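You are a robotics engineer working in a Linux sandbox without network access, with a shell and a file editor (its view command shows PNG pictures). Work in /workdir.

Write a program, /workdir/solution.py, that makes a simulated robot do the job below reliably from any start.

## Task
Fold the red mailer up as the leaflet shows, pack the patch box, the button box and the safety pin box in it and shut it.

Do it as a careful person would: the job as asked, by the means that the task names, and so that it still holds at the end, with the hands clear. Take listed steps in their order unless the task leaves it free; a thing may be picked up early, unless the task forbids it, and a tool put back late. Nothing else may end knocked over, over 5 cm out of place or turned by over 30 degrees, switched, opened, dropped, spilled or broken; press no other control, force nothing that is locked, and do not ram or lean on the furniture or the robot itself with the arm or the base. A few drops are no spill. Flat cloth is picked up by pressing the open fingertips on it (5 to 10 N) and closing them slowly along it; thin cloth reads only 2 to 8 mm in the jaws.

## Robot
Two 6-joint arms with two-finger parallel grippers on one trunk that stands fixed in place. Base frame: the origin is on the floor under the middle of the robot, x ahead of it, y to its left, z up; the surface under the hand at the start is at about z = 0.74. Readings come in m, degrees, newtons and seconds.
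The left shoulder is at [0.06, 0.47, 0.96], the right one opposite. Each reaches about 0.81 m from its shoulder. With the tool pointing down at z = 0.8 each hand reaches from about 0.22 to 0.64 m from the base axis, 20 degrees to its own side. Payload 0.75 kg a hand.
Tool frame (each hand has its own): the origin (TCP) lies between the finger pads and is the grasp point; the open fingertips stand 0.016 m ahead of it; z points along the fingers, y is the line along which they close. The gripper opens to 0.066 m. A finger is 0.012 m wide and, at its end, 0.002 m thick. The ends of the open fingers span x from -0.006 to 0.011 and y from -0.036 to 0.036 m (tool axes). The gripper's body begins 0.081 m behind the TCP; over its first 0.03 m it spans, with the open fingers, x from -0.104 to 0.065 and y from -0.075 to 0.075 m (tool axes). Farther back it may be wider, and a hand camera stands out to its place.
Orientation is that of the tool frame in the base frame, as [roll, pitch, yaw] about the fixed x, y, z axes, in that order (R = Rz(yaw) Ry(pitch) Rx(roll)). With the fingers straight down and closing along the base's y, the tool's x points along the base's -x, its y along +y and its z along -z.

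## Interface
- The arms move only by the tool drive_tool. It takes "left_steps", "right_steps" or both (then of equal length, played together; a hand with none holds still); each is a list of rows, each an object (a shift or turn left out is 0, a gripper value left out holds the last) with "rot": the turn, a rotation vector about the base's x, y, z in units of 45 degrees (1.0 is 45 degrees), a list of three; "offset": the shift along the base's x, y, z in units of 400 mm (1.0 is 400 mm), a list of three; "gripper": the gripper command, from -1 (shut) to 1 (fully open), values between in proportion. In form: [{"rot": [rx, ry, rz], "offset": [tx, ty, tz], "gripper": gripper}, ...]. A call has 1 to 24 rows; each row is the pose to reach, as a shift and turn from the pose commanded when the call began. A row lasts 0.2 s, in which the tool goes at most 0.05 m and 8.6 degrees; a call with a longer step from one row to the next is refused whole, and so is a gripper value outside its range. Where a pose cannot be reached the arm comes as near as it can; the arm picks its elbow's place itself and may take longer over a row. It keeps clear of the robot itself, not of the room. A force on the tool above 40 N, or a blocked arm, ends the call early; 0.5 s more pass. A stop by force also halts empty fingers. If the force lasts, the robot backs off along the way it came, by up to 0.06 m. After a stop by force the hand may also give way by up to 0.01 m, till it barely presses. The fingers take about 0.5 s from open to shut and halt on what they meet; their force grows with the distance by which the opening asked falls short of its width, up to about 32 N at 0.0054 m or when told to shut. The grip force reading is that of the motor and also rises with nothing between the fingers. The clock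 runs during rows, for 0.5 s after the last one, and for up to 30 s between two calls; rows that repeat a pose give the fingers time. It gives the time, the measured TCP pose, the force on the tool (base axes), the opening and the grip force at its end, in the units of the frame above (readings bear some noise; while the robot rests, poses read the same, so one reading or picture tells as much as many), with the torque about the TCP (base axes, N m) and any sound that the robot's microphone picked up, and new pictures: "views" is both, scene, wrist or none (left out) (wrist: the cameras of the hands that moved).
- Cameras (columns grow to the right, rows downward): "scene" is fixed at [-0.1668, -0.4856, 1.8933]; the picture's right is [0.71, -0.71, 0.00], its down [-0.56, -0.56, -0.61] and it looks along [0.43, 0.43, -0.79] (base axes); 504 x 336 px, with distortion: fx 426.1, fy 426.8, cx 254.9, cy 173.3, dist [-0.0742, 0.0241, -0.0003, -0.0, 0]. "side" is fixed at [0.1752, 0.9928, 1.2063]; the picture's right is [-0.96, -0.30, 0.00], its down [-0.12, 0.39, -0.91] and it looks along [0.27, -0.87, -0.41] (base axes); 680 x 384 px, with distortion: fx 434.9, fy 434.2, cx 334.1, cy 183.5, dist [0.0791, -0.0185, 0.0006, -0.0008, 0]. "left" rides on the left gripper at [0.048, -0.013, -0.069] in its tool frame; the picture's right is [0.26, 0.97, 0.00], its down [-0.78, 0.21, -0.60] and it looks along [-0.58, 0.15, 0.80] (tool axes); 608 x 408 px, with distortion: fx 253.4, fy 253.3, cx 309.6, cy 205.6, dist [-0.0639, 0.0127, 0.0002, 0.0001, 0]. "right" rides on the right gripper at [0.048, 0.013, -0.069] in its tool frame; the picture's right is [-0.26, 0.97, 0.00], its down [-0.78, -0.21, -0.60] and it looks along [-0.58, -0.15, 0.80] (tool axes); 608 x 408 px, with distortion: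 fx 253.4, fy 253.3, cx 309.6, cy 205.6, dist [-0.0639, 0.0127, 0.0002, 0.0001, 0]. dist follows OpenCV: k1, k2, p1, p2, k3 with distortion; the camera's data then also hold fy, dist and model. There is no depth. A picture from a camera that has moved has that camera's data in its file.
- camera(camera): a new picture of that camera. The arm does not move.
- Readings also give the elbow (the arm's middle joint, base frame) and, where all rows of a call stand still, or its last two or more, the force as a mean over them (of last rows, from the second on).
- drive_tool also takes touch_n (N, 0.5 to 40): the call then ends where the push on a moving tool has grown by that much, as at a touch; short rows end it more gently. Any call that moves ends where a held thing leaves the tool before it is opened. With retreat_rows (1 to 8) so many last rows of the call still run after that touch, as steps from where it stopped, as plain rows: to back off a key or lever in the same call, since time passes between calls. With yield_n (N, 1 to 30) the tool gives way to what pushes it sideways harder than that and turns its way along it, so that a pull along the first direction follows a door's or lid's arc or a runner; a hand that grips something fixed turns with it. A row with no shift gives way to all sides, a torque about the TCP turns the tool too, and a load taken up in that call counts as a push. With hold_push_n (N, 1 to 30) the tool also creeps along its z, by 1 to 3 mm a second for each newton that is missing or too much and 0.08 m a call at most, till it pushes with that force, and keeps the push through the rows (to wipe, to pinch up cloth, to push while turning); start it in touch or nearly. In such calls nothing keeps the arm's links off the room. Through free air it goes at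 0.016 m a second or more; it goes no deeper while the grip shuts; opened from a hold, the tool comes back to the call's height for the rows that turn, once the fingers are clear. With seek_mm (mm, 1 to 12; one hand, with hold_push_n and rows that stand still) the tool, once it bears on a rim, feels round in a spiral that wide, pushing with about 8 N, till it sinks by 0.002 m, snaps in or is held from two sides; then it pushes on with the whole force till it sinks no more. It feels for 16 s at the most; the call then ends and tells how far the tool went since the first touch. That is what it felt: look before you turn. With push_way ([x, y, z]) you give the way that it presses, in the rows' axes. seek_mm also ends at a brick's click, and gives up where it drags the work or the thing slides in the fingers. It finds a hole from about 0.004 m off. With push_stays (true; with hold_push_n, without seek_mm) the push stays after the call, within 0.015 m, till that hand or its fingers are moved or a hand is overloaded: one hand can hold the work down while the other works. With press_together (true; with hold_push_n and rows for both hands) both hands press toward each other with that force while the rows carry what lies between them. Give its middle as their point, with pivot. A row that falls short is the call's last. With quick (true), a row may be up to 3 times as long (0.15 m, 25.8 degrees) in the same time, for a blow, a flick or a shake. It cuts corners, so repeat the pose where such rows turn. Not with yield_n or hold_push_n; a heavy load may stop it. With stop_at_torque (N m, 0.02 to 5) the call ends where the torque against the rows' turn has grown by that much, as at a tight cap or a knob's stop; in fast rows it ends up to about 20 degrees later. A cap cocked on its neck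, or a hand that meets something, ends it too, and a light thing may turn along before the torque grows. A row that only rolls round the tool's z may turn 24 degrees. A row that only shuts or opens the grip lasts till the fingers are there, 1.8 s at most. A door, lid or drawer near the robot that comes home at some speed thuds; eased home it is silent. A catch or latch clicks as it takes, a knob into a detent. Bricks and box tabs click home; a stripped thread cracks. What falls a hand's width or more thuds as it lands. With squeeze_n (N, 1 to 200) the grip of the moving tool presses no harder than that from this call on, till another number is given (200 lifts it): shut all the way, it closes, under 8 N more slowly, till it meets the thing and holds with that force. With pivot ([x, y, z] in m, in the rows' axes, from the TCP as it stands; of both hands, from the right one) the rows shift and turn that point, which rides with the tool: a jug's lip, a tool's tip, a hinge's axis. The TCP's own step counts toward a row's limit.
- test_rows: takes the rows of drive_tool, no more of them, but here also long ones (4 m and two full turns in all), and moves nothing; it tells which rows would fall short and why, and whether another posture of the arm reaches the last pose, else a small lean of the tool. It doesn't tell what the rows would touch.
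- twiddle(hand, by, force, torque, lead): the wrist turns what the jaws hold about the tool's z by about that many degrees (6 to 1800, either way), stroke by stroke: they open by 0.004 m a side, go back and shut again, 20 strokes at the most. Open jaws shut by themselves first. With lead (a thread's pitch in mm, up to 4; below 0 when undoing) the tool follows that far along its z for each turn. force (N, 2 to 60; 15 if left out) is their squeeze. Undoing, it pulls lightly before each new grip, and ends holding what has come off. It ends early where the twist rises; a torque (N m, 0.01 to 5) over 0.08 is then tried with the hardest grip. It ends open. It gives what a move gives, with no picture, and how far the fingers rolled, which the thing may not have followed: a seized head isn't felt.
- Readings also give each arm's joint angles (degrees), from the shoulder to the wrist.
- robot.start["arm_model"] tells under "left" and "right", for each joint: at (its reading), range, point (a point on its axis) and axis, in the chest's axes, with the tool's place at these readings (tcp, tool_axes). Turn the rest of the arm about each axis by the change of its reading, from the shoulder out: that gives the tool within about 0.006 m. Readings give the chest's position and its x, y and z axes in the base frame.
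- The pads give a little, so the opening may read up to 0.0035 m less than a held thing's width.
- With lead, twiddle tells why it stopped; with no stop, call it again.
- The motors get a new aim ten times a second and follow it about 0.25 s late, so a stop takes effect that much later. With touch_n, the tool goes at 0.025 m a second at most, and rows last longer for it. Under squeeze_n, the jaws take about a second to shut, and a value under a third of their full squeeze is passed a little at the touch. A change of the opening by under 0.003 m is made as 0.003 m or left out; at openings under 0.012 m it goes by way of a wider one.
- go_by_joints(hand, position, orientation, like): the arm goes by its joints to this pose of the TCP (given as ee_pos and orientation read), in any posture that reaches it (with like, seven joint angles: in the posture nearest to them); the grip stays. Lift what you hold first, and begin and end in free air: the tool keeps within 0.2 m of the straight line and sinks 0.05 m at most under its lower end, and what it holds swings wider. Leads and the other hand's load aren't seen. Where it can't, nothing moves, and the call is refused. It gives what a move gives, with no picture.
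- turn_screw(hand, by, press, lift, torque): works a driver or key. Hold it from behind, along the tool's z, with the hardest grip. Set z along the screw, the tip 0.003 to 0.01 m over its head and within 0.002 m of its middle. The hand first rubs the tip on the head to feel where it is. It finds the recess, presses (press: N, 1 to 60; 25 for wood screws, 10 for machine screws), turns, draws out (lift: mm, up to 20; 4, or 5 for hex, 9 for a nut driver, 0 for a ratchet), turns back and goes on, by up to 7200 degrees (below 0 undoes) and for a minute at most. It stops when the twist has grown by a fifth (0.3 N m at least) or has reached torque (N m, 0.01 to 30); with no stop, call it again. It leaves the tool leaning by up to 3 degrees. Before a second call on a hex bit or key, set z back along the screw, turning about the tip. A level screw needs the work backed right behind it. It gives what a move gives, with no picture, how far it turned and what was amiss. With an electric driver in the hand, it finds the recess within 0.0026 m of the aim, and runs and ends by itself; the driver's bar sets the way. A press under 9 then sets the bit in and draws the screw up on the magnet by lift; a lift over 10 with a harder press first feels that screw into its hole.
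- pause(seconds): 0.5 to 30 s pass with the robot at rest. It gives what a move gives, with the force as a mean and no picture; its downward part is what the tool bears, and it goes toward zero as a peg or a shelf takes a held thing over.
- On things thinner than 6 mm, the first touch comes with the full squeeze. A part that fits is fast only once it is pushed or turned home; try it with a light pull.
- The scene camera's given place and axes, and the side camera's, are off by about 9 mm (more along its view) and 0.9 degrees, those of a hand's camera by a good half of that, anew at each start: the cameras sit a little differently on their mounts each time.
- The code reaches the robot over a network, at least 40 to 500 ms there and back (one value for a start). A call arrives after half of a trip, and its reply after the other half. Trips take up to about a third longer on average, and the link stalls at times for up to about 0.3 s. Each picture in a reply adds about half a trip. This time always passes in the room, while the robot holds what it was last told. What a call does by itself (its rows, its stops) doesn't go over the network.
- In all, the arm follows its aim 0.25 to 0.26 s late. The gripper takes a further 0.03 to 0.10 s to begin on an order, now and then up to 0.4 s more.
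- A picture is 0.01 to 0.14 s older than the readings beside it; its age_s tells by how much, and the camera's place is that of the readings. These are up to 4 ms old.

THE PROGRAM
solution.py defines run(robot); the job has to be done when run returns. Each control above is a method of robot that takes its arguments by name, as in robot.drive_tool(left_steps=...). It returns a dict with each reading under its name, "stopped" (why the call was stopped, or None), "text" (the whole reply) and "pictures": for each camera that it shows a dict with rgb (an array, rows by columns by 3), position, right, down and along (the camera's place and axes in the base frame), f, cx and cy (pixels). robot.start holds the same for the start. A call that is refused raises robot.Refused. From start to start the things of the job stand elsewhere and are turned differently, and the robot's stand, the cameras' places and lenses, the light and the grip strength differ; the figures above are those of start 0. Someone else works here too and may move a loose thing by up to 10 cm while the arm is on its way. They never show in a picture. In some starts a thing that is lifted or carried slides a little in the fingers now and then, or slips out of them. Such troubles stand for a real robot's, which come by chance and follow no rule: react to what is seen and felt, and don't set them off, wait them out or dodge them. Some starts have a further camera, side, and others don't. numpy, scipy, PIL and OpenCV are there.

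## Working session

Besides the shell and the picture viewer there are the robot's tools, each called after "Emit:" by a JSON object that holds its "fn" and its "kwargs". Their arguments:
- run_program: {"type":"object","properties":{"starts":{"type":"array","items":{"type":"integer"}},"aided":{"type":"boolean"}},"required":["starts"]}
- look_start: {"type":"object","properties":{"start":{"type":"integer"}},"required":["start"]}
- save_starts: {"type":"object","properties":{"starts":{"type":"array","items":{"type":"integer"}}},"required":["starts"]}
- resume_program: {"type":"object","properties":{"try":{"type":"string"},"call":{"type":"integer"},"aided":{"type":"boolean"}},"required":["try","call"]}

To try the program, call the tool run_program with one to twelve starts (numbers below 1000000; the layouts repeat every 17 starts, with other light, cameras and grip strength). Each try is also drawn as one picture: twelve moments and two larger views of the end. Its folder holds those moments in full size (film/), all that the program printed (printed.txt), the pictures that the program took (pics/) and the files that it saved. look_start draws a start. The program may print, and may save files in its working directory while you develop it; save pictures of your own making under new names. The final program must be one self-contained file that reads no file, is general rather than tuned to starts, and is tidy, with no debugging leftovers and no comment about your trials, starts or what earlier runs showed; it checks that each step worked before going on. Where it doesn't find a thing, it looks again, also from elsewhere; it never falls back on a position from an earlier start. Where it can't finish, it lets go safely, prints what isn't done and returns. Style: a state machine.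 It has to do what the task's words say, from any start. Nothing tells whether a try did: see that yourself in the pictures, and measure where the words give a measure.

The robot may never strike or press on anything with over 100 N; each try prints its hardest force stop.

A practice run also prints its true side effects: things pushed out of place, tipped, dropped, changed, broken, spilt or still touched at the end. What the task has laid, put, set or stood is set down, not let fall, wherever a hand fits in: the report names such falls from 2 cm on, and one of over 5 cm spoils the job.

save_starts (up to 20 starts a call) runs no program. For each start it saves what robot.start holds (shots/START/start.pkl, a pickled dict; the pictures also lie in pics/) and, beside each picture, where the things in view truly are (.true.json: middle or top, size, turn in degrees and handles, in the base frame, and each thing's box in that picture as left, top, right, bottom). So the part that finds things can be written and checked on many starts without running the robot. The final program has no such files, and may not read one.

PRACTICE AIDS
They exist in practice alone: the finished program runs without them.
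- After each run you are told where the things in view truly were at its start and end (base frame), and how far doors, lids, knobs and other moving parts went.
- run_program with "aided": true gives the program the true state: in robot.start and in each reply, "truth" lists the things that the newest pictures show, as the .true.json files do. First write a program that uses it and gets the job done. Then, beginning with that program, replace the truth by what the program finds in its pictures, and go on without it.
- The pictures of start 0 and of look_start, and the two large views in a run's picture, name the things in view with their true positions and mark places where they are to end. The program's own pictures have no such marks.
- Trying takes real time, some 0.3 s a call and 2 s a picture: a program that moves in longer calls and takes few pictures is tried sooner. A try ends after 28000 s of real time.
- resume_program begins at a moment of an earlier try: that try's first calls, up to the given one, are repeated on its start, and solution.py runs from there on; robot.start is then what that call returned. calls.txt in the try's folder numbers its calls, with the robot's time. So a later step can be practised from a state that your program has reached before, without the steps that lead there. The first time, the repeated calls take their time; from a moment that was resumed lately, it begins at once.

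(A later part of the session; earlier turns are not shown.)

Emit:
{"fn": "run_program", "kwargs": {"starts": [0,13,2,1,5,9,11,14], "aided": true}}

```text
start 0: the program ran to its end; ended at 1457 s after 782 calls; force stops 0; side effects: none; picture: runs/063_start0/film.png
truly, at the start (base frame, m): red mailer middle [0.361, 0.286, 0.741], turned -74.0 degrees; patch box middle [0.398, -0.048, 0.748], turned -84.0 degrees; red mailer inside top [0.365, 0.287, 0.743], turned -74.0 degrees; button box middle [0.298, -0.054, 0.748], turned -105.0 degrees; safety pin box middle [0.476, -0.035, 0.748], turned -108.0 degrees; red mailer front wall middle [0.27, 0.26, 0.741], turned to 0.0 degrees (shut 90.0, open 0.0); red mailer right front ear middle [0.304, 0.143, 0.741], turned to -0.0 degrees (shut 90.0, open 0.0); red mailer right outer wall middle [0.398, 0.156, 0.741], turned to -0.0 degrees (shut 90.0, open 0.0); red mailer back wall middle [0.453, 0.312, 0.741], turned to -0.0 degrees (shut 90.0, open 0.0); red mailer right inner wall middle [0.42, 0.08, 0.741], turned to 0.0 degrees (shut 90.0, open 0.0); red mailer right wall top middle [0.409, 0.118, 0.741], turned to 0.0 degrees (shut 90.0, open 0.0); red mailer left front ear middle [0.237, 0.377, 0.741], turned to -0.0 degrees (shut 90.0, open 0.0); red mailer right back ear middle [0.485, 0.195, 0.741], turned to 0.0 degrees (shut 90.0, open 0.0); red mailer left outer wall middle [0.324, 0.416, 0.741], turned to -0.0 degrees (shut 90.0, open 0.0); red mailer left back ear middle [0.418, 0.428, 0.741], turned to 0.0 degrees (shut 90.0, open 0.0); red mailer left wall top middle [0.313, 0.454, 0.741], turned to 0.0 degrees (shut 90.0, open 0.0)
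truly, at the end (base frame, m): red mailer middle [0.374, 0.008, 0.741], turned -89.0 degrees; patch box middle [0.379, 0.059, 0.751], turned 0.0 degrees; red mailer inside top [0.378, 0.008, 0.743], turned -89.0 degrees; button box middle [0.378, -0.05, 0.751], turned 3.0 degrees; safety pin box middle [0.38, 0.003, 0.751], turned 2.0 degrees; red mailer left wall top middle [0.372, 0.103, 0.815], turned to 89.6 degrees (shut 90.0, open 0.0); red mailer right wall top middle [0.377, -0.088, 0.814], turned to 90.5 degrees (shut 90.0, open 0.0); red mailer left front ear middle [0.339, 0.102, 0.777], turned to 89.5 degrees (shut 90.0, open 0.0); red mailer left outer wall middle [0.372, 0.106, 0.778], turned to 89.6 degrees (shut 90.0, open 0.0); red mailer left inner wall middle [0.372, 0.099, 0.779], turned to 89.8 degrees (shut 90.0, open 0.0); red mailer left lid wing middle [0.374, 0.094, 0.785], turned to 92.2 degrees (shut 90.0, open 0.0); red mailer left back ear middle [0.404, 0.104, 0.776], turned to 89.5 degrees (shut 90.0, open 0.0); red mailer right front ear middle [0.344, -0.088, 0.777], turned to 89.5 degrees (shut 90.0, open 0.0); red mailer right outer wall middle [0.377, -0.091, 0.778], turned to 89.6 degrees (shut 90.0, open 0.0); red mailer right inner wall middle [0.377, -0.084, 0.778], turned to 89.0 degrees (shut 90.0, open 0.0); red mailer right lid wing middle [0.378, -0.079, 0.785], turned to 91.3 degrees (shut 90.0, open 0.0)
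truly, parts that move: red mailer front wall turns from 90 (shut) to 0 (open) degrees: 0 at the start, 0 to 149.1 on the way, 89.3 at the end; red mailer right front ear turns from 90 (shut) to 0 (open) degrees: -0 at the start, -30.4 to 154.3 on the way, 89.5 at the end; red mailer right outer wall turns from 90 (shut) to 0 (open) degrees: -0 at the start, -2.4 to 90.2 on the way, 89.6 at the end; red mailer back wall turns from 90 (shut) to 0 (open) degrees: -0 at the start, -0 to 91 on the way, 91 at the end; red mailer right inner wall turns from 90 (shut) to 0 (open) degrees: 0 at the start, 0 to 109.8 on the way, 89 at the end; red mailer right wall top turns from 90 (shut) to 0 (open) degrees: 0 at the start, -0.2 to 98.6 on the way, 90.5 at the end; red mailer left front ear turns from 90 (shut) to 0 (open) degrees: -0 at the start, -30.4 to 149.6 on the way, 89.5 at the end; red mailer right back ear turns from 90 (shut) to 0 (open) degrees: 0 at the start, -24.4 to 154.9 on the way, 89.5 at the end

start 13: the program ran to its end; ended at 1220 s after 705 calls; force stops 0; side effects: none; picture: runs/063_start13/film.png
truly, at the start (base frame, m): red mailer middle [0.425, 0.293, 0.741], turned -77.0 degrees; patch box middle [0.415, -0.044, 0.748], turned -91.0 degrees; red mailer inside top [0.429, 0.294, 0.743], turned -77.0 degrees; button box middle [0.345, -0.085, 0.748], turned -82.0 degrees; safety pin box middle [0.497, -0.052, 0.748], turned -58.0 degrees; red mailer right inner wall middle [0.474, 0.084, 0.741], turned to 0.0 degrees (shut 90.0, open 0.0); red mailer right front ear middle [0.362, 0.153, 0.741], turned to -0.0 degrees (shut 90.0, open 0.0); red mailer right wall top middle [0.465, 0.123, 0.741], turned to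 0.0 degrees (shut 90.0, open 0.0); red mailer right outer wall middle [0.456, 0.161, 0.741], turned to -0.0 degrees (shut 90.0, open 0.0); red mailer front wall middle [0.333, 0.271, 0.741], turned to 0.0 degrees (shut 90.0, open 0.0); red mailer left front ear middle [0.306, 0.389, 0.741], turned to -0.0 degrees (shut 90.0, open 0.0); red mailer right back ear middle [0.545, 0.196, 0.741], turned to 0.0 degrees (shut 90.0, open 0.0); red mailer left outer wall middle [0.394, 0.424, 0.741], turned to -0.0 degrees (shut 90.0, open 0.0); red mailer back wall middle [0.518, 0.315, 0.741], turned to -0.0 degrees (shut 90.0, open 0.0); red mailer left wall top middle [0.385, 0.463, 0.741], turned to 0.0 degrees (shut 90.0, open 0.0); red mailer left back ear middle [0.489, 0.433, 0.741], turned to 0.0 degrees (shut 90.0, open 0.0)
truly, at the end (base frame, m): red mailer middle [0.382, -0.002, 0.741], turned -87.0 degrees; patch box middle [0.383, 0.053, 0.751], turned 2.0 degrees; red mailer inside top [0.386, -0.002, 0.743], turned -87.0 degrees; button box middle [0.386, -0.055, 0.751], turned 3.0 degrees; safety pin box middle [0.388, -0.002, 0.751], turned 4.0 degrees; red mailer left lid wing middle [0.45, 0.116, 0.87], turned to 1.5 degrees (shut 90.0, open 0.0); red mailer right lid wing middle [0.462, -0.113, 0.87], turned to -0.3 degrees (shut 90.0, open 0.0); red mailer left wall top middle [0.377, 0.093, 0.814], turned to 90.4 degrees (shut 90.0, open 0.0); red mailer right wall top middle [0.386, -0.097, 0.815], turned to 89.2 degrees (shut 90.0, open 0.0); red mailer left outer wall middle [0.377, 0.096, 0.778], turned to 89.6 degrees (shut 90.0, open 0.0); red mailer left front ear middle [0.344, 0.091, 0.777], turned to 89.5 degrees (shut 90.0, open 0.0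); red mailer right front ear middle [0.353, -0.099, 0.777], turned to 89.5 degrees (shut 90.0, open 0.0); red mailer left inner wall middle [0.377, 0.089, 0.779], turned to 89.0 degrees (shut 90.0, open 0.0); red mailer right outer wall middle [0.386, -0.1, 0.778], turned to 89.6 degrees (shut 90.0, open 0.0); red mailer left back ear middle [0.41, 0.095, 0.777], turned to 89.5 degrees (shut 90.0, open 0.0); red mailer right inner wall middle [0.386, -0.093, 0.779], turned to 90.3 degrees (shut 90.0, open 0.0)
truly, parts that move: red mailer right inner wall turns from 90 (shut) to 0 (open) degrees: 0 at the start, 0 to 110.1 on the way, 90.3 at the end; red mailer right front ear turns from 90 (shut) to 0 (open) degrees: -0 at the start, -28.1 to 155.3 on the way, 89.5 at the end; red mailer right wall top turns from 90 (shut) to 0 (open) degrees: 0 at the start, -0.1 to 98.6 on the way, 89.2 at the end; red mailer right outer wall turns from 90 (shut) to 0 (open) degrees: -0 at the start, -1.7 to 90.3 on the way, 89.6 at the end; red mailer front wall turns from 90 (shut) to 0 (open) degrees: 0 at the start, 0 to 148.5 on the way, 89.4 at the end; red mailer left front ear turns from 90 (shut) to 0 (open) degrees: -0 at the start, -28.1 to 149.8 on the way, 89.5 at the end; red mailer right back ear turns from 90 (shut) to 0 (open) degrees: 0 at the start, -23.8 to 155.2 on the way, 89.5 at the end; red mailer left outer wall turns from 90 (shut) to 0 (open) degrees: -0 at the start, -0.3 to 90.3 on the way, 89.6 at the end

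start 2: the program ran to its end; ended at 1453 s after 822 calls; force stops 0; side effects: none; picture: runs/063_start2/film.png
truly, at the start (base frame, m): red mailer middle [0.365, 0.25, 0.741], turned -100.0 degrees; patch box middle [0.378, -0.131, 0.748], turned -88.0 degrees; red mailer inside top [0.369, 0.249, 0.743], turned -100.0 degrees; button box middle [0.292, -0.106, 0.748], turned -94.0 degrees; safety pin box middle [0.457, -0.097, 0.748], turned -84.0 degrees; red mailer right inner wall middle [0.326, 0.04, 0.741], turned to 0.0 degrees (shut 90.0, open 0.0); red mailer right wall top middle [0.333, 0.078, 0.741], turned to 0.0 degrees (shut 90.0, open 0.0); red mailer right outer wall middle [0.341, 0.117, 0.741], turned to -0.0 degrees (shut 90.0, open 0.0); red mailer right back ear middle [0.436, 0.114, 0.741], turned to 0.0 degrees (shut 90.0, open 0.0); red mailer right front ear middle [0.25, 0.148, 0.741], turned to -0.0 degrees (shut 90.0, open 0.0); red mailer right lid wing middle [0.53, 0.104, 0.741], turned to 0.0 degrees (shut 90.0, open 0.0); red mailer front wall middle [0.271, 0.267, 0.741], turned to 0.0 degrees (shut 90.0, open 0.0); red mailer back wall middle [0.459, 0.233, 0.741], turned to -0.0 degrees (shut 90.0, open 0.0); red mailer left front ear middle [0.294, 0.386, 0.741], turned to -0.0 degrees (shut 90.0, open 0.0); red mailer left outer wall middle [0.389, 0.383, 0.741], turned to -0.0 degrees (shut 90.0, open 0.0); red mailer lid middle [0.551, 0.216, 0.741], turned to -0.0 degrees (shut 90.0, open 0.0)
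truly, at the end (base frame, m): red mailer middle [0.374, 0.008, 0.741], turned -88.0 degrees; patch box middle [0.379, 0.059, 0.751], turned 1.0 degrees; red mailer inside top [0.378, 0.008, 0.743], turned -88.0 degrees; button box middle [0.381, -0.049, 0.751], turned 4.0 degrees; safety pin box middle [0.377, 0.001, 0.751], turned 2.0 degrees; red mailer left wall top middle [0.371, 0.103, 0.815], turned to 89.1 degrees (shut 90.0, open 0.0); tea towel middle [0.402, 0.651, 0.76], its own corners [[0.445, 0.638, 0.741], [0.481, 0.758, 0.742], [0.404, 0.738, 0.742], [0.287, 0.594, 0.741]], 24% lying open; red mailer right wall top middle [0.378, -0.087, 0.815], turned to 90.2 degrees (shut 90.0, open 0.0); red mailer left front ear middle [0.338, 0.102, 0.777], turned to 89.5 degrees (shut 90.0, open 0.0); red mailer left outer wall middle [0.371, 0.107, 0.778], turned to 89.6 degrees (shut 90.0, open 0.0); red mailer left inner wall middle [0.371, 0.1, 0.779], turned to 90.3 degrees (shut 90.0, open 0.0); red mailer left lid wing middle [0.373, 0.095, 0.785], turned to 90.6 degrees (shut 90.0, open 0.0); red mailer left back ear middle [0.403, 0.104, 0.776], turned to 89.5 degrees (shut 90.0, open 0.0); red mailer right front ear middle [0.345, -0.088, 0.777], turned to 89.6 degrees (shut 90.0, open 0.0); red mailer right outer wall middle [0.378, -0.09, 0.778], turned to 89.6 degrees (shut 90.0, open 0.0); red mailer right inner wall middle [0.377, -0.083, 0.779], turned to 89.2 degrees (shut 90.0, open 0.0)
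truly, parts that move: red mailer right inner wall turns from 90 (shut) to 0 (open) degrees: 0 at the start, 0 to 110.4 on the way, 89.2 at the end; red mailer right wall top turns from 90 (shut) to 0 (open) degrees: 0 at the start, -0.3 to 99 on the way, 90.2 at the end; red mailer right outer wall turns from 90 (shut) to 0 (open) degrees: -0 at the start, -1.4 to 90.3 on the way, 89.6 at the end; red mailer right back ear turns from 90 (shut) to 0 (open) degrees: 0 at the start, -26.6 to 153.8 on the way, 89.5 at the end; red mailer right front ear turns from 90 (shut) to 0 (open) degrees: -0 at the start, -31.1 to 154.4 on the way, 89.6 at the end; red mailer right lid wing turns from 90 (shut) to 0 (open) degrees: 0 at the start, -4.8 to 160.8 on the way, 91.2 at the end; red mailer front wall turns from 90 (shut) to 0 (open) degrees: 0 at the start, 0 to 149.2 on the way, 89.3 at the end; red mailer back wall turns from 90 (shut) to 0 (open) degrees: -0 at the start, -0 to 91 on the way, 91 at the end

start 1: the program ran to its end; ended at 1650 s after 943 calls; force stops 0; side effects: none; picture: runs/063_start1/film.png
truly, at the start (base frame, m): red mailer middle [0.37, 0.355, 0.741], turned -79.0 degrees; patch box middle [0.386, -0.039, 0.748], turned -107.0 degrees; red mailer inside top [0.374, 0.356, 0.743], turned -79.0 degrees; button box middle [0.296, -0.005, 0.748], turned -90.0 degrees; safety pin box middle [0.494, 0.028, 0.748], turned -81.0 degrees; red mailer front wall middle [0.277, 0.337, 0.741], turned to 0.0 degrees (shut 90.0, open 0.0); red mailer right inner wall middle [0.411, 0.145, 0.741], turned to 0.0 degrees (shut 90.0, open 0.0); red mailer right outer wall middle [0.396, 0.222, 0.741], turned to -0.0 degrees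 (shut 90.0, open 0.0); red mailer right front ear middle [0.301, 0.218, 0.741], turned to -0.0 degrees (shut 90.0, open 0.0); red mailer back wall middle [0.464, 0.373, 0.741], turned to -0.0 degrees (shut 90.0, open 0.0); red mailer right wall top middle [0.404, 0.183, 0.741], turned to 0.0 degrees (shut 90.0, open 0.0); red mailer right back ear middle [0.486, 0.254, 0.741], turned to 0.0 degrees (shut 90.0, open 0.0); red mailer left front ear middle [0.255, 0.456, 0.741], turned to -0.0 degrees (shut 90.0, open 0.0); red mailer left outer wall middle [0.344, 0.487, 0.741], turned to -0.0 degrees (shut 90.0, open 0.0); red mailer left back ear middle [0.439, 0.492, 0.741], turned to 0.0 degrees (shut 90.0, open 0.0); red mailer left wall top middle [0.337, 0.527, 0.741], turned to 0.0 degrees (shut 90.0, open 0.0)
truly, at the end (base frame, m): red mailer middle [0.424, 0.018, 0.741], turned -109.0 degrees; patch box middle [0.436, 0.067, 0.751], turned -17.0 degrees; red mailer inside top [0.427, 0.016, 0.743], turned -109.0 degrees; button box middle [0.404, -0.042, 0.751], turned -17.0 degrees; safety pin box middle [0.418, 0.01, 0.751], turned -16.0 degrees; red mailer left lid wing middle [0.447, 0.101, 0.824], turned to 91.9 degrees (shut 90.0, open 0.0); red mailer left wall top middle [0.454, 0.108, 0.815], turned to 89.8 degrees (shut 90.0, open 0.0); red mailer right wall top middle [0.393, -0.073, 0.815], turned to 88.7 degrees (shut 90.0, open 0.0); red mailer left front ear middle [0.424, 0.118, 0.776], turned to 89.5 degrees (shut 90.0, open 0.0); red mailer right lid wing middle [0.391, -0.064, 0.824], turned to 89.1 degrees (shut 90.0, open 0.0); red mailer tuck flap middle [0.36, 0.039, 0.868], turned to 54.6 degrees (shut 90.0, open 0.0); red mailer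 left outer wall middle [0.455, 0.111, 0.778], turned to 89.6 degrees (shut 90.0, open 0.0); red mailer right outer wall middle [0.392, -0.076, 0.778], turned to 89.6 degrees (shut 90.0, open 0.0); red mailer left inner wall middle [0.453, 0.104, 0.779], turned to 89.6 degrees (shut 90.0, open 0.0); red mailer right back ear middle [0.423, -0.083, 0.776], turned to 89.5 degrees (shut 90.0, open 0.0); red mailer right inner wall middle [0.394, -0.069, 0.779], turned to 90.7 degrees (shut 90.0, open 0.0)
truly, parts that move: red mailer front wall turns from 90 (shut) to 0 (open) degrees: 0 at the start, 0 to 148.7 on the way, 90.7 at the end; red mailer right inner wall turns from 90 (shut) to 0 (open) degrees: 0 at the start, 0 to 110.3 on the way, 90.7 at the end; red mailer right outer wall turns from 90 (shut) to 0 (open) degrees: -0 at the start, -1.8 to 90.3 on the way, 89.6 at the end; red mailer right front ear turns from 90 (shut) to 0 (open) degrees: -0 at the start, -28.9 to 154.1 on the way, 89.5 at the end; red mailer back wall turns from 90 (shut) to 0 (open) degrees: -0 at the start, -0 to 91 on the way, 90.9 at the end; red mailer right wall top turns from 90 (shut) to 0 (open) degrees: 0 at the start, -0.2 to 99 on the way, 88.7 at the end; red mailer right back ear turns from 90 (shut) to 0 (open) degrees: 0 at the start, -22.8 to 156 on the way, 89.5 at the end; red mailer left front ear turns from 90 (shut) to 0 (open) degrees: -0 at the start, -28.9 to 150.9 on the way, 89.5 at the end

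start 5: the program ran to its end; ended at 1609 s after 763 calls; force stops 0; side effects: none; picture: runs/063_start5/film.png
truly, at the start (base frame, m): red mailer middle [0.37, 0.303, 0.741], turned -89.0 degrees; patch box middle [0.396, -0.042, 0.748], turned -95.0 degrees; red mailer inside top [0.374, 0.303, 0.743], turned -89.0 degrees; button box middle [0.279, -0.043, 0.748], turned -105.0 degrees; safety pin box middle [0.475, -0.032, 0.748], turned -94.0 degrees; red mailer right inner wall middle [0.372, 0.089, 0.741], turned to 0.0 degrees (shut 90.0, open 0.0); red mailer right wall top middle [0.371, 0.129, 0.741], turned to 0.0 degrees (shut 90.0, open 0.0); red mailer front wall middle [0.274, 0.302, 0.741], turned to 0.0 degrees (shut 90.0, open 0.0); red mailer back wall middle [0.465, 0.304, 0.741], turned to -0.0 degrees (shut 90.0, open 0.0); red mailer left outer wall middle [0.368, 0.438, 0.741], turned to -0.0 degrees (shut 90.0, open 0.0); red mailer left front ear middle [0.274, 0.424, 0.741], turned to -0.0 degrees (shut 90.0, open 0.0); red mailer right outer wall middle [0.371, 0.168, 0.741], turned to -0.0 degrees (shut 90.0, open 0.0); red mailer right front ear middle [0.277, 0.181, 0.741], turned to -0.0 degrees (shut 90.0, open 0.0); red mailer left back ear middle [0.462, 0.426, 0.741], turned to 0.0 degrees (shut 90.0, open 0.0); red mailer left wall top middle [0.368, 0.478, 0.741], turned to 0.0 degrees (shut 90.0, open 0.0); red mailer right back ear middle [0.465, 0.183, 0.741], turned to 0.0 degrees (shut 90.0, open 0.0)
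truly, at the end (base frame, m): red mailer middle [0.369, 0.018, 0.741], turned -87.0 degrees; patch box middle [0.374, 0.071, 0.751], turned 2.0 degrees; red mailer inside top [0.373, 0.018, 0.743], turned -87.0 degrees; button box middle [0.378, -0.041, 0.751], turned 5.0 degrees; safety pin box middle [0.375, 0.013, 0.751], turned 4.0 degrees; red mailer left wall top middle [0.365, 0.113, 0.815], turned to 89.8 degrees (shut 90.0, open 0.0); red mailer left outer wall middle [0.365, 0.116, 0.778], turned to 89.6 degrees (shut 90.0, open 0.0); red mailer left front ear middle [0.332, 0.111, 0.777], turned to 89.5 degrees (shut 90.0, open 0.0); red mailer left inner wall middle [0.365, 0.109, 0.779], turned to 89.6 degrees (shut 90.0, open 0.0); red mailer left lid wing middle [0.367, 0.103, 0.785], turned to 92.7 degrees (shut 90.0, open 0.0); red mailer left back ear middle [0.397, 0.114, 0.776], turned to 89.5 degrees (shut 90.0, open 0.0); red mailer right wall top middle [0.374, -0.077, 0.815], turned to 88.8 degrees (shut 90.0, open 0.0); red mailer right front ear middle [0.341, -0.079, 0.777], turned to 89.5 degrees (shut 90.0, open 0.0); red mailer right outer wall middle [0.374, -0.081, 0.778], turned to 89.6 degrees (shut 90.0, open 0.0); tea towel middle [0.402, 0.701, 0.76], its own corners [[0.445, 0.688, 0.741], [0.481, 0.808, 0.742], [0.404, 0.788, 0.742], [0.287, 0.644, 0.741]], 24% lying open; red mailer right inner wall middle [0.373, -0.074, 0.779], turned to 90.7 degrees (shut 90.0, open 0.0)
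truly, parts that move: red mailer right inner wall turns from 90 (shut) to 0 (open) degrees: 0 at the start, 0 to 109.3 on the way, 90.7 at the end; red mailer right wall top turns from 90 (shut) to 0 (open) degrees: 0 at the start, -0.2 to 97.8 on the way, 88.8 at the end; red mailer front wall turns from 90 (shut) to 0 (open) degrees: 0 at the start, 0 to 150 on the way, 89.4 at the end; red mailer back wall turns from 90 (shut) to 0 (open) degrees: -0 at the start, -0 to 90.9 on the way, 90.7 at the end; red mailer left outer wall turns from 90 (shut) to 0 (open) degrees: -0 at the start, -0.3 to 90.2 on the way, 89.6 at the end; red mailer left front ear turns from 90 (shut) to 0 (open) degrees: -0 at the start, -34.5 to 151.1 on the way, 89.5 at the end; red mailer right outer wall turns from 90 (shut) to 0 (open) degrees: -0 at the start, -1.1 to 90.3 on the way, 89.6 at the end; red mailer right front ear turns from 90 (shut) to 0 (open) degrees: -0 at the start, -34.5 to 153.8 on the way, 89.5 at the end

start 9: the program ran to its end; ended at 1322 s after 769 calls; force stops 0; side effects: none; picture: runs/063_start9/film.png
truly, at the start (base frame, m): red mailer middle [0.377, 0.286, 0.741], turned -84.0 degrees; patch box middle [0.401, -0.105, 0.748], turned -94.0 degrees; red mailer inside top [0.381, 0.286, 0.743], turned -84.0 degrees; button box middle [0.282, -0.034, 0.748], turned -76.0 degrees; safety pin box middle [0.476, -0.042, 0.748], turned -85.0 degrees; red mailer back wall middle [0.472, 0.295, 0.741], turned to -0.0 degrees (shut 90.0, open 0.0); red mailer front wall middle [0.283, 0.276, 0.741], turned to 0.0 degrees (shut 90.0, open 0.0); red mailer left outer wall middle [0.363, 0.42, 0.741], turned to -0.0 degrees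 (shut 90.0, open 0.0); red mailer left back ear middle [0.458, 0.416, 0.741], turned to 0.0 degrees (shut 90.0, open 0.0); red mailer right inner wall middle [0.399, 0.073, 0.741], turned to 0.0 degrees (shut 90.0, open 0.0); red mailer left front ear middle [0.271, 0.397, 0.741], turned to -0.0 degrees (shut 90.0, open 0.0); red mailer left wall top middle [0.359, 0.46, 0.741], turned to 0.0 degrees (shut 90.0, open 0.0); red mailer right outer wall middle [0.391, 0.151, 0.741], turned to -0.0 degrees (shut 90.0, open 0.0); red mailer right back ear middle [0.483, 0.175, 0.741], turned to 0.0 degrees (shut 90.0, open 0.0); red mailer right wall top middle [0.395, 0.112, 0.741], turned to 0.0 degrees (shut 90.0, open 0.0); red mailer lid middle [0.566, 0.305, 0.741], turned to -0.0 degrees (shut 90.0, open 0.0)
truly, at the end (base frame, m): red mailer middle [0.381, 0.011, 0.741], turned -88.0 degrees; patch box middle [0.385, 0.061, 0.751], turned 1.0 degrees; red mailer inside top [0.385, 0.011, 0.743], turned -88.0 degrees; button box middle [0.386, -0.048, 0.751], turned 3.0 degrees; safety pin box middle [0.385, 0.005, 0.751], turned 2.0 degrees; red mailer left wall top middle [0.378, 0.106, 0.814], turned to 90.5 degrees (shut 90.0, open 0.0); red mailer right wall top middle [0.385, -0.085, 0.815], turned to 90.1 degrees (shut 90.0, open 0.0); red mailer left front ear middle [0.345, 0.104, 0.777], turned to 89.5 degrees (shut 90.0, open 0.0); red mailer left outer wall middle [0.378, 0.109, 0.778], turned to 89.6 degrees (shut 90.0, open 0.0); red mailer left inner wall middle [0.378, 0.102, 0.778], turned to 89.0 degrees (shut 90.0, open 0.0); red mailer left lid wing middle [0.38, 0.097, 0.785], turned to 91.0 degrees (shut 90.0, open 0.0); red mailer left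 back ear middle [0.41, 0.107, 0.776], turned to 89.5 degrees (shut 90.0, open 0.0); red mailer right front ear middle [0.352, -0.086, 0.777], turned to 89.5 degrees (shut 90.0, open 0.0); red mailer right outer wall middle [0.385, -0.088, 0.778], turned to 89.6 degrees (shut 90.0, open 0.0); red mailer right inner wall middle [0.385, -0.081, 0.779], turned to 89.3 degrees (shut 90.0, open 0.0); red mailer right lid wing middle [0.386, -0.076, 0.785], turned to 89.9 degrees (shut 90.0, open 0.0)
truly, parts that move: red mailer back wall turns from 90 (shut) to 0 (open) degrees: -0 at the start, -0 to 91 on the way, 91 at the end; red mailer front wall turns from 90 (shut) to 0 (open) degrees: 0 at the start, 0 to 151 on the way, 89.3 at the end; red mailer left outer wall turns from 90 (shut) to 0 (open) degrees: -0 at the start, -0.7 to 90 on the way, 89.6 at the end; red mailer left back ear turns from 90 (shut) to 0 (open) degrees: 0 at the start, -20.8 to 153.4 on the way, 89.5 at the end; red mailer right inner wall turns from 90 (shut) to 0 (open) degrees: 0 at the start, 0 to 109.6 on the way, 89.3 at the end; red mailer left front ear turns from 90 (shut) to 0 (open) degrees: -0 at the start, -38.7 to 152.4 on the way, 89.5 at the end; red mailer left wall top turns from 90 (shut) to 0 (open) degrees: 0 at the start, 0 to 98.8 on the way, 90.5 at the end; red mailer right outer wall turns from 90 (shut) to 0 (open) degrees: -0 at the start, -2.4 to 90.3 on the way, 89.6 at the end

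start 11: the program ran to its end; ended at 1558 s after 723 calls; force stops 0; side effects: none; picture: runs/063_start11/film.png
truly, at the start (base frame, m): red mailer middle [0.377, 0.277, 0.741], turned -85.0 degrees; patch box middle [0.401, -0.068, 0.748], turned -86.0 degrees; red mailer inside top [0.381, 0.278, 0.743], turned -85.0 degrees; button box middle [0.298, -0.078, 0.748], turned -118.0 degrees; safety pin box middle [0.477, -0.031, 0.748], turned -96.0 degrees; red mailer front wall middle [0.282, 0.269, 0.741], turned to 0.0 degrees (shut 90.0, open 0.0); red mailer right inner wall middle [0.396, 0.064, 0.741], turned to 0.0 degrees (shut 90.0, open 0.0); red mailer right front ear middle [0.294, 0.148, 0.741], turned to -0.0 degrees (shut 90.0, open 0.0); red mailer right wall top middle [0.392, 0.103, 0.741], turned to 0.0 degrees (shut 90.0, open 0.0); red mailer right outer wall middle [0.389, 0.143, 0.741], turned to -0.0 degrees (shut 90.0, open 0.0); red mailer left front ear middle [0.273, 0.39, 0.741], turned to -0.0 degrees (shut 90.0, open 0.0); red mailer back wall middle [0.472, 0.286, 0.741], turned to -0.0 degrees (shut 90.0, open 0.0); red mailer left outer wall middle [0.365, 0.412, 0.741], turned to -0.0 degrees (shut 90.0, open 0.0); red mailer right back ear middle [0.482, 0.165, 0.741], turned to 0.0 degrees (shut 90.0, open 0.0); red mailer left wall top middle [0.362, 0.451, 0.741], turned to 0.0 degrees (shut 90.0, open 0.0); red mailer left back ear middle [0.46, 0.406, 0.741], turned to 0.0 degrees (shut 90.0, open 0.0)
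truly, at the end (base frame, m): red mailer middle [0.377, 0.01, 0.741], turned -89.0 degrees; patch box middle [0.383, 0.061, 0.751], turned 0.0 degrees; red mailer inside top [0.381, 0.01, 0.743], turned -89.0 degrees; button box middle [0.38, -0.047, 0.751], turned 2.0 degrees; safety pin box middle [0.38, 0.005, 0.751], turned -180.0 degrees; red mailer left wall top middle [0.376, 0.105, 0.815], turned to 90.2 degrees (shut 90.0, open 0.0); red mailer left front ear middle [0.343, 0.105, 0.777], turned to 89.5 degrees (shut 90.0, open 0.0); red mailer left outer wall middle [0.376, 0.109, 0.778], turned to 89.6 degrees (shut 90.0, open 0.0); red mailer right wall top middle [0.378, -0.085, 0.815], turned to 90.2 degrees (shut 90.0, open 0.0); red mailer left inner wall middle [0.376, 0.102, 0.779], turned to 89.2 degrees (shut 90.0, open 0.0); red mailer left lid wing middle [0.378, 0.096, 0.785], turned to 92.9 degrees (shut 90.0, open 0.0); red mailer left back ear middle [0.408, 0.106, 0.776], turned to 89.5 degrees (shut 90.0, open 0.0); red mailer right front ear middle [0.345, -0.085, 0.777], turned to 89.5 degrees (shut 90.0, open 0.0); red mailer right outer wall middle [0.378, -0.088, 0.778], turned to 89.6 degrees (shut 90.0, open 0.0); red mailer right inner wall middle [0.378, -0.081, 0.779], turned to 89.2 degrees (shut 90.0, open 0.0); red mailer right lid wing middle [0.38, -0.076, 0.785], turned to 91.5 degrees (shut 90.0, open 0.0)
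truly, parts that move: red mailer front wall turns from 90 (shut) to 0 (open) degrees: 0 at the start, 0 to 149 on the way, 89.3 at the end; red mailer right inner wall turns from 90 (shut) to 0 (open) degrees: 0 at the start, 0 to 109 on the way, 89.2 at the end; red mailer right front ear turns from 90 (shut) to 0 (open) degrees: -0 at the start, -30.1 to 153.4 on the way, 89.5 at the end; red mailer right wall top turns from 90 (shut) to 0 (open) degrees: 0 at the start, -0.2 to 98.9 on the way, 90.2 at the end; red mailer right outer wall turns from 90 (shut) to 0 (open) degrees: -0 at the start, -2.7 to 90.3 on the way, 89.6 at the end; red mailer left front ear turns from 90 (shut) to 0 (open) degrees: -0 at the start, -30.1 to 151.7 on the way, 89.5 at the end; red mailer back wall turns from 90 (shut) to 0 (open) degrees: -0 at the start, -0 to 91 on the way, 91 at the end; red mailer left outer wall turns from 90 (shut) to 0 (open) degrees: -0 at the start, -0.3 to 90.1 on the way, 89.6 at the end

start 14: the program ran to its end; ended at 167 s after 113 calls; force stops 0; side effects: none; picture: runs/063_start14/film.png
truly, at the start (base frame, m): red mailer middle [0.422, 0.334, 0.741], turned -86.0 degrees; patch box middle [0.443, -0.014, 0.748], turned -81.0 degrees; red mailer inside top [0.426, 0.334, 0.743], turned -86.0 degrees; button box middle [0.343, 0.015, 0.748], turned -70.0 degrees; safety pin box middle [0.543, 0.005, 0.748], turned -116.0 degrees; red mailer right inner wall middle [0.436, 0.12, 0.741], turned to 0.0 degrees (shut 90.0, open 0.0); red mailer right front ear middle [0.336, 0.206, 0.741], turned to -0.0 degrees (shut 90.0, open 0.0); red mailer right wall top middle [0.434, 0.159, 0.741], turned to 0.0 degrees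 (shut 90.0, open 0.0); red mailer front wall middle [0.327, 0.327, 0.741], turned to 0.0 degrees (shut 90.0, open 0.0); red mailer right outer wall middle [0.431, 0.199, 0.741], turned to -0.0 degrees (shut 90.0, open 0.0); red mailer left front ear middle [0.319, 0.448, 0.741], turned to -0.0 degrees (shut 90.0, open 0.0); red mailer left outer wall middle [0.412, 0.468, 0.741], turned to -0.0 degrees (shut 90.0, open 0.0); red mailer back wall middle [0.517, 0.34, 0.741], turned to -0.0 degrees (shut 90.0, open 0.0); red mailer right back ear middle [0.524, 0.219, 0.741], turned to 0.0 degrees (shut 90.0, open 0.0); red mailer left wall top middle [0.41, 0.508, 0.741], turned to 0.0 degrees (shut 90.0, open 0.0); red mailer left back ear middle [0.507, 0.461, 0.741], turned to 0.0 degrees (shut 90.0, open 0.0)
truly, at the end (base frame, m): red mailer middle [0.422, 0.334, 0.741], turned -86.0 degrees; patch box middle [0.542, -0.196, 0.748], turned 1.0 degrees; red mailer inside top [0.426, 0.334, 0.743], turned -86.0 degrees; button box middle [0.51, -0.267, 0.748], turned 0.0 degrees; safety pin box middle [0.566, 0.098, 0.748], turned -114.0 degrees; red mailer left front ear middle [0.319, 0.448, 0.741], turned to -0.0 degrees (shut 90.0, open 0.0); red mailer front wall middle [0.327, 0.327, 0.741], turned to 0.0 degrees (shut 90.0, open 0.0); red mailer left outer wall middle [0.412, 0.468, 0.741], turned to -0.0 degrees (shut 90.0, open 0.0); red mailer left wall top middle [0.41, 0.508, 0.741], turned to 0.0 degrees (shut 90.0, open 0.0); red mailer left inner wall middle [0.407, 0.547, 0.741], turned to 0.0 degrees (shut 90.0, open 0.0); red mailer right front ear middle [0.336, 0.206, 0.741], turned to -0.0 degrees (shut 90.0, open 0.0); red mailer left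 back ear middle [0.507, 0.461, 0.741], turned to 0.0 degrees (shut 90.0, open 0.0); red mailer back wall middle [0.517, 0.34, 0.741], turned to -0.0 degrees (shut 90.0, open 0.0); red mailer right outer wall middle [0.431, 0.199, 0.741], turned to -0.0 degrees (shut 90.0, open 0.0); red mailer right wall top middle [0.434, 0.159, 0.741], turned to 0.0 degrees (shut 90.0, open 0.0); red mailer right back ear middle [0.524, 0.219, 0.741], turned to 0.0 degrees (shut 90.0, open 0.0)
truly, parts that move: red mailer right inner wall turns from 90 (shut) to 0 (open) degrees: 0 at the start, 0 to 0 on the way, 0 at the end; red mailer right front ear turns from 90 (shut) to 0 (open) degrees: -0 at the start, -0 to -0 on the way, -0 at the end; red mailer right wall top turns from 90 (shut) to 0 (open) degrees: 0 at the start, 0 to 0 on the way, 0 at the end; red mailer front wall turns from 90 (shut) to 0 (open) degrees: 0 at the start, 0 to 0 on the way, 0 at the end; red mailer right outer wall turns from 90 (shut) to 0 (open) degrees: -0 at the start, -0 to -0 on the way, -0 at the end; red mailer left front ear turns from 90 (shut) to 0 (open) degrees: -0 at the start, -0 to -0 on the way, -0 at the end; red mailer left outer wall turns from 90 (shut) to 0 (open) degrees: -0 at the start, -0 to -0 on the way, -0 at the end; red mailer back wall turns from 90 (shut) to 0 (open) degrees: -0 at the start, -0 to -0 on the way, -0 at the end
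```

```bash
cd /workdir; ls; wc -l src/*; cat o.sh; cat mk.sh
```

```text
__pycache__
b.sh
bias.py
bl.py
body.py
body_keep.py
cal.py
chk.py
core.py
cq.py
cs.py
dev.py
dev2.py
dg.py
dry.py
dry.sh
dry1.py
dryf.py
ds.py
ed.py
exp_cal.py
exp_job.py
ff.py
gf.py
keep_front.py
kin.py
lab.py
lg.py
lib0.py
mk.sh
mock.py
mont.py
o.sh
old
pics
pin.py
probe.py
runs
sa.py
sb.py
sheet.py
shots
solution.py
src
start0
sv.py
t1.py
t10.py
t11.py
t12.py
t2.py
t3.py
t4.py
t5.py
t6.py
t7.py
t8.py
t9.py
tb.py
tb2.py
tb3.py
tf.py
tq.py
up.py
v
vis.py
   163 src/a_geometry.py
   211 src/b1_vision.py
   285 src/b2_models.py
   338 src/c_arm.py
   246 src/d_bench.py
   463 src/e_folds.py
   318 src/f_boxes.py
    91 src/g_job.py
  2115 total
#!/bin/bash
# o.sh run [from-pattern] : the logs of a run without the routine lines
for d in runs/$(printf %03d $1)_*; do echo "=== $d"; sed -n "/${2:-.}/,\$p" $d/out.txt | grep -v '^    pat' | grep -v 'width [0-9.]*$' | cut -c1-${3:-170}; done
#!/bin/bash
# mk.sh [run call [state]] : dev build (STOP env = state name at which to stop); mk.sh final : the real program
cd /workdir; for f in src/*.py; do cat $f; echo; echo; done | sed -e :a -e '/^\n*$/{$d;N;ba' -e '}' | cat -s | python3 -c "
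import sys,re
s=sys.stdin.read(); s=re.sub(r'\n\n(def |class )',r'\n\n\n\1',s); s=re.sub(r'(\n +\S[^\n]*\n)\n([A-Z_]+[A-Z_, ]* = )',r'\1\n\n\2',s); sys.stdout.write(s)" > core.py
if [ "$1" = final ]; then cp core.py solution.py; else
R=None; [ -n "$1" ] && R="('$1',$2)"
{ cat core.py; echo "RESUME=$R; START=${3:-None}; STOP='$STOP'"; cat dev2.py; [ -f extra.py ] && cat extra.py; } > solution.py; fi
python3 -c "import solution"
```

```bash
cd /workdir; for s in 0 2 5 9 11 13 1 14; do echo "== $s"; grep -n -i "FAILED\|Trouble\|not done\|gave up" runs/063_start$s/out.txt | cut -c1-200; tail -2 runs/063_start$s/out.txt | cut -c1-200; done
```

```text
== 0
106:   FAILED pack the safety pin box front=90 back=89 lid=-14 lfe=90 lbe=90 lo=90 lt=90 li=90 rfe=90 rbe=90 ro=90 rt=90 ri=89
115:   FAILED tidy the row of boxes front=90 back=89 lid=-14 lfe=90 lbe=90 lo=90 lt=90 li=90 rfe=90 rbe=90 ro=90 rt=90 ri=89
   [778] survey (0.375 0.008 1) err 2.1 -0.2 0.3 h614/649 v1.0 front=90/89 back=93/91 lid=94/91 tuck=95/88
real time 2019 s
== 2
   [818] survey (0.374 0.008 2) err 6.3 -2.7 -0.2 h413/610 v1.0 front=90/89 back=92/91 lid=90/91 tuck=90/88
real time 2086 s
== 5
105:   FAILED tidy the row of boxes front=90 back=89 lid=-9 lfe=90 lbe=90 lo=90 lt=90 li=90 rfe=90 rbe=90 ro=90 rt=89 ri=91
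122:   FAILED shut the lid front=89 back=90 lid=82 tuck=96 lfe=90 lbe=90 lw=93 lo=90 lt=90 li=90 rfe=90 rbe=90 rw=93 ro=90 rt=89 ri=91
   [759] survey (0.369 0.017 3) err -0.1 -1.1 -0.4 h533/610 v1.0 front=90/89 back=92/91 lid=90/92 tuck=90/88
real time 2278 s
== 9
11:   FAILED set the button box aside 
113:   FAILED tidy the row of boxes front=89 back=89 lid=-15 lfe=90 lbe=90 lo=90 lt=91 li=89 rfe=90 rbe=90 ro=90 rt=90 ri=89
119:   FAILED tidy the row of boxes front=89 back=89 lid=-15 lfe=90 lbe=90 lo=90 lt=91 li=89 rfe=90 rbe=90 ro=90 rt=90 ri=89
125:   FAILED tidy the row of boxes front=89 back=89 lid=-15 lfe=90 lbe=90 lo=90 lt=91 li=89 rfe=90 rbe=90 ro=90 rt=90 ri=89
   [765] survey (0.381 0.011 2) err 1.6 -3.1 -0.1 h579/648 v0.9 front=89/89 back=92/91 lid=90/91 tuck=90/88
real time 1908 s
== 11
104:   FAILED pack the safety pin box front=90 back=89 lid=-11 lfe=90 lbe=90 lo=90 lt=90 li=89 rfe=90 rbe=90 ro=90 rt=90 ri=89
   [719] survey (0.377 0.010 1) err -2.3 -2.1 0.1 h507/605 v1.0 front=90/89 back=92/91 lid=90/91 tuck=90/88
real time 2246 s
== 13
104:   FAILED pack the safety pin box front=89 back=89 lid=-15 lfe=90 lbe=90 lo=90 lt=90 li=89 rfe=90 rbe=90 ro=90 rt=89 ri=90
111:Gave up: the safety pin box is out of reach. Not done: pack the safety pin box, tidy the row of boxes, fold the tuck flap, fold the right wing, fold the left wing, shut the lid.
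Gave up: the safety pin box is out of reach. Not done: pack the safety pin box, tidy the row of boxes, fold the tuck flap, fold the right wing, fold the left wing, shut the lid.
real time 1701 s
== 1
36:   FAILED lift the front edge back=83 lid=12 lbe=-10 rbe=-10
42:   FAILED lift the front edge back=82 lid=12 lbe=-10 rbe=-10
48:   FAILED lift the front edge front=6 back=82 lid=12 lbe=-10 rbe=-10
137:   FAILED shut the lid front=91 back=91 lid=54 tuck=57 lfe=90 lbe=90 lw=92 lo=90 lt=90 li=90 rfe=90 rbe=90 rw=90 ro=90 rt=89 ri=90
144:   FAILED shut the lid front=91 back=91 lid=54 tuck=52 lfe=90 lbe=90 lw=92 lo=90 lt=90 li=90 rfe=90 rbe=90 rw=89 ro=90 rt=89 ri=90
151:   FAILED shut the lid front=91 back=91 lid=55 tuck=52 lfe=90 lbe=90 lw=92 lo=90 lt=90 li=90 rfe=90 rbe=90 rw=89 ro=90 rt=89 ri=91
158:   FAILED shut the lid front=91 back=91 lid=55 tuck=55 lfe=90 lbe=90 lw=92 lo=90 lt=90 li=90 rfe=90 rbe=90 rw=89 ro=90 rt=89 ri=91
159:Gave up: could not shut the lid. Not done: shut the lid.
Gave up: could not shut the lid. Not done: shut the lid.
real time 2374 s
== 14
15:Gave up: the safety pin box is out of reach. Not done: set the safety pin box aside, slide the blank, measure the blank, lift the wing, fold the back wall, lift the front edge, fold the front wall,
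Gave up: the safety pin box is out of reach. Not done: set the safety pin box aside, slide the blank, measure the blank, lift the wing, fold the back wall, lift the front edge, fold the front wall, sh
real time 200 s
```

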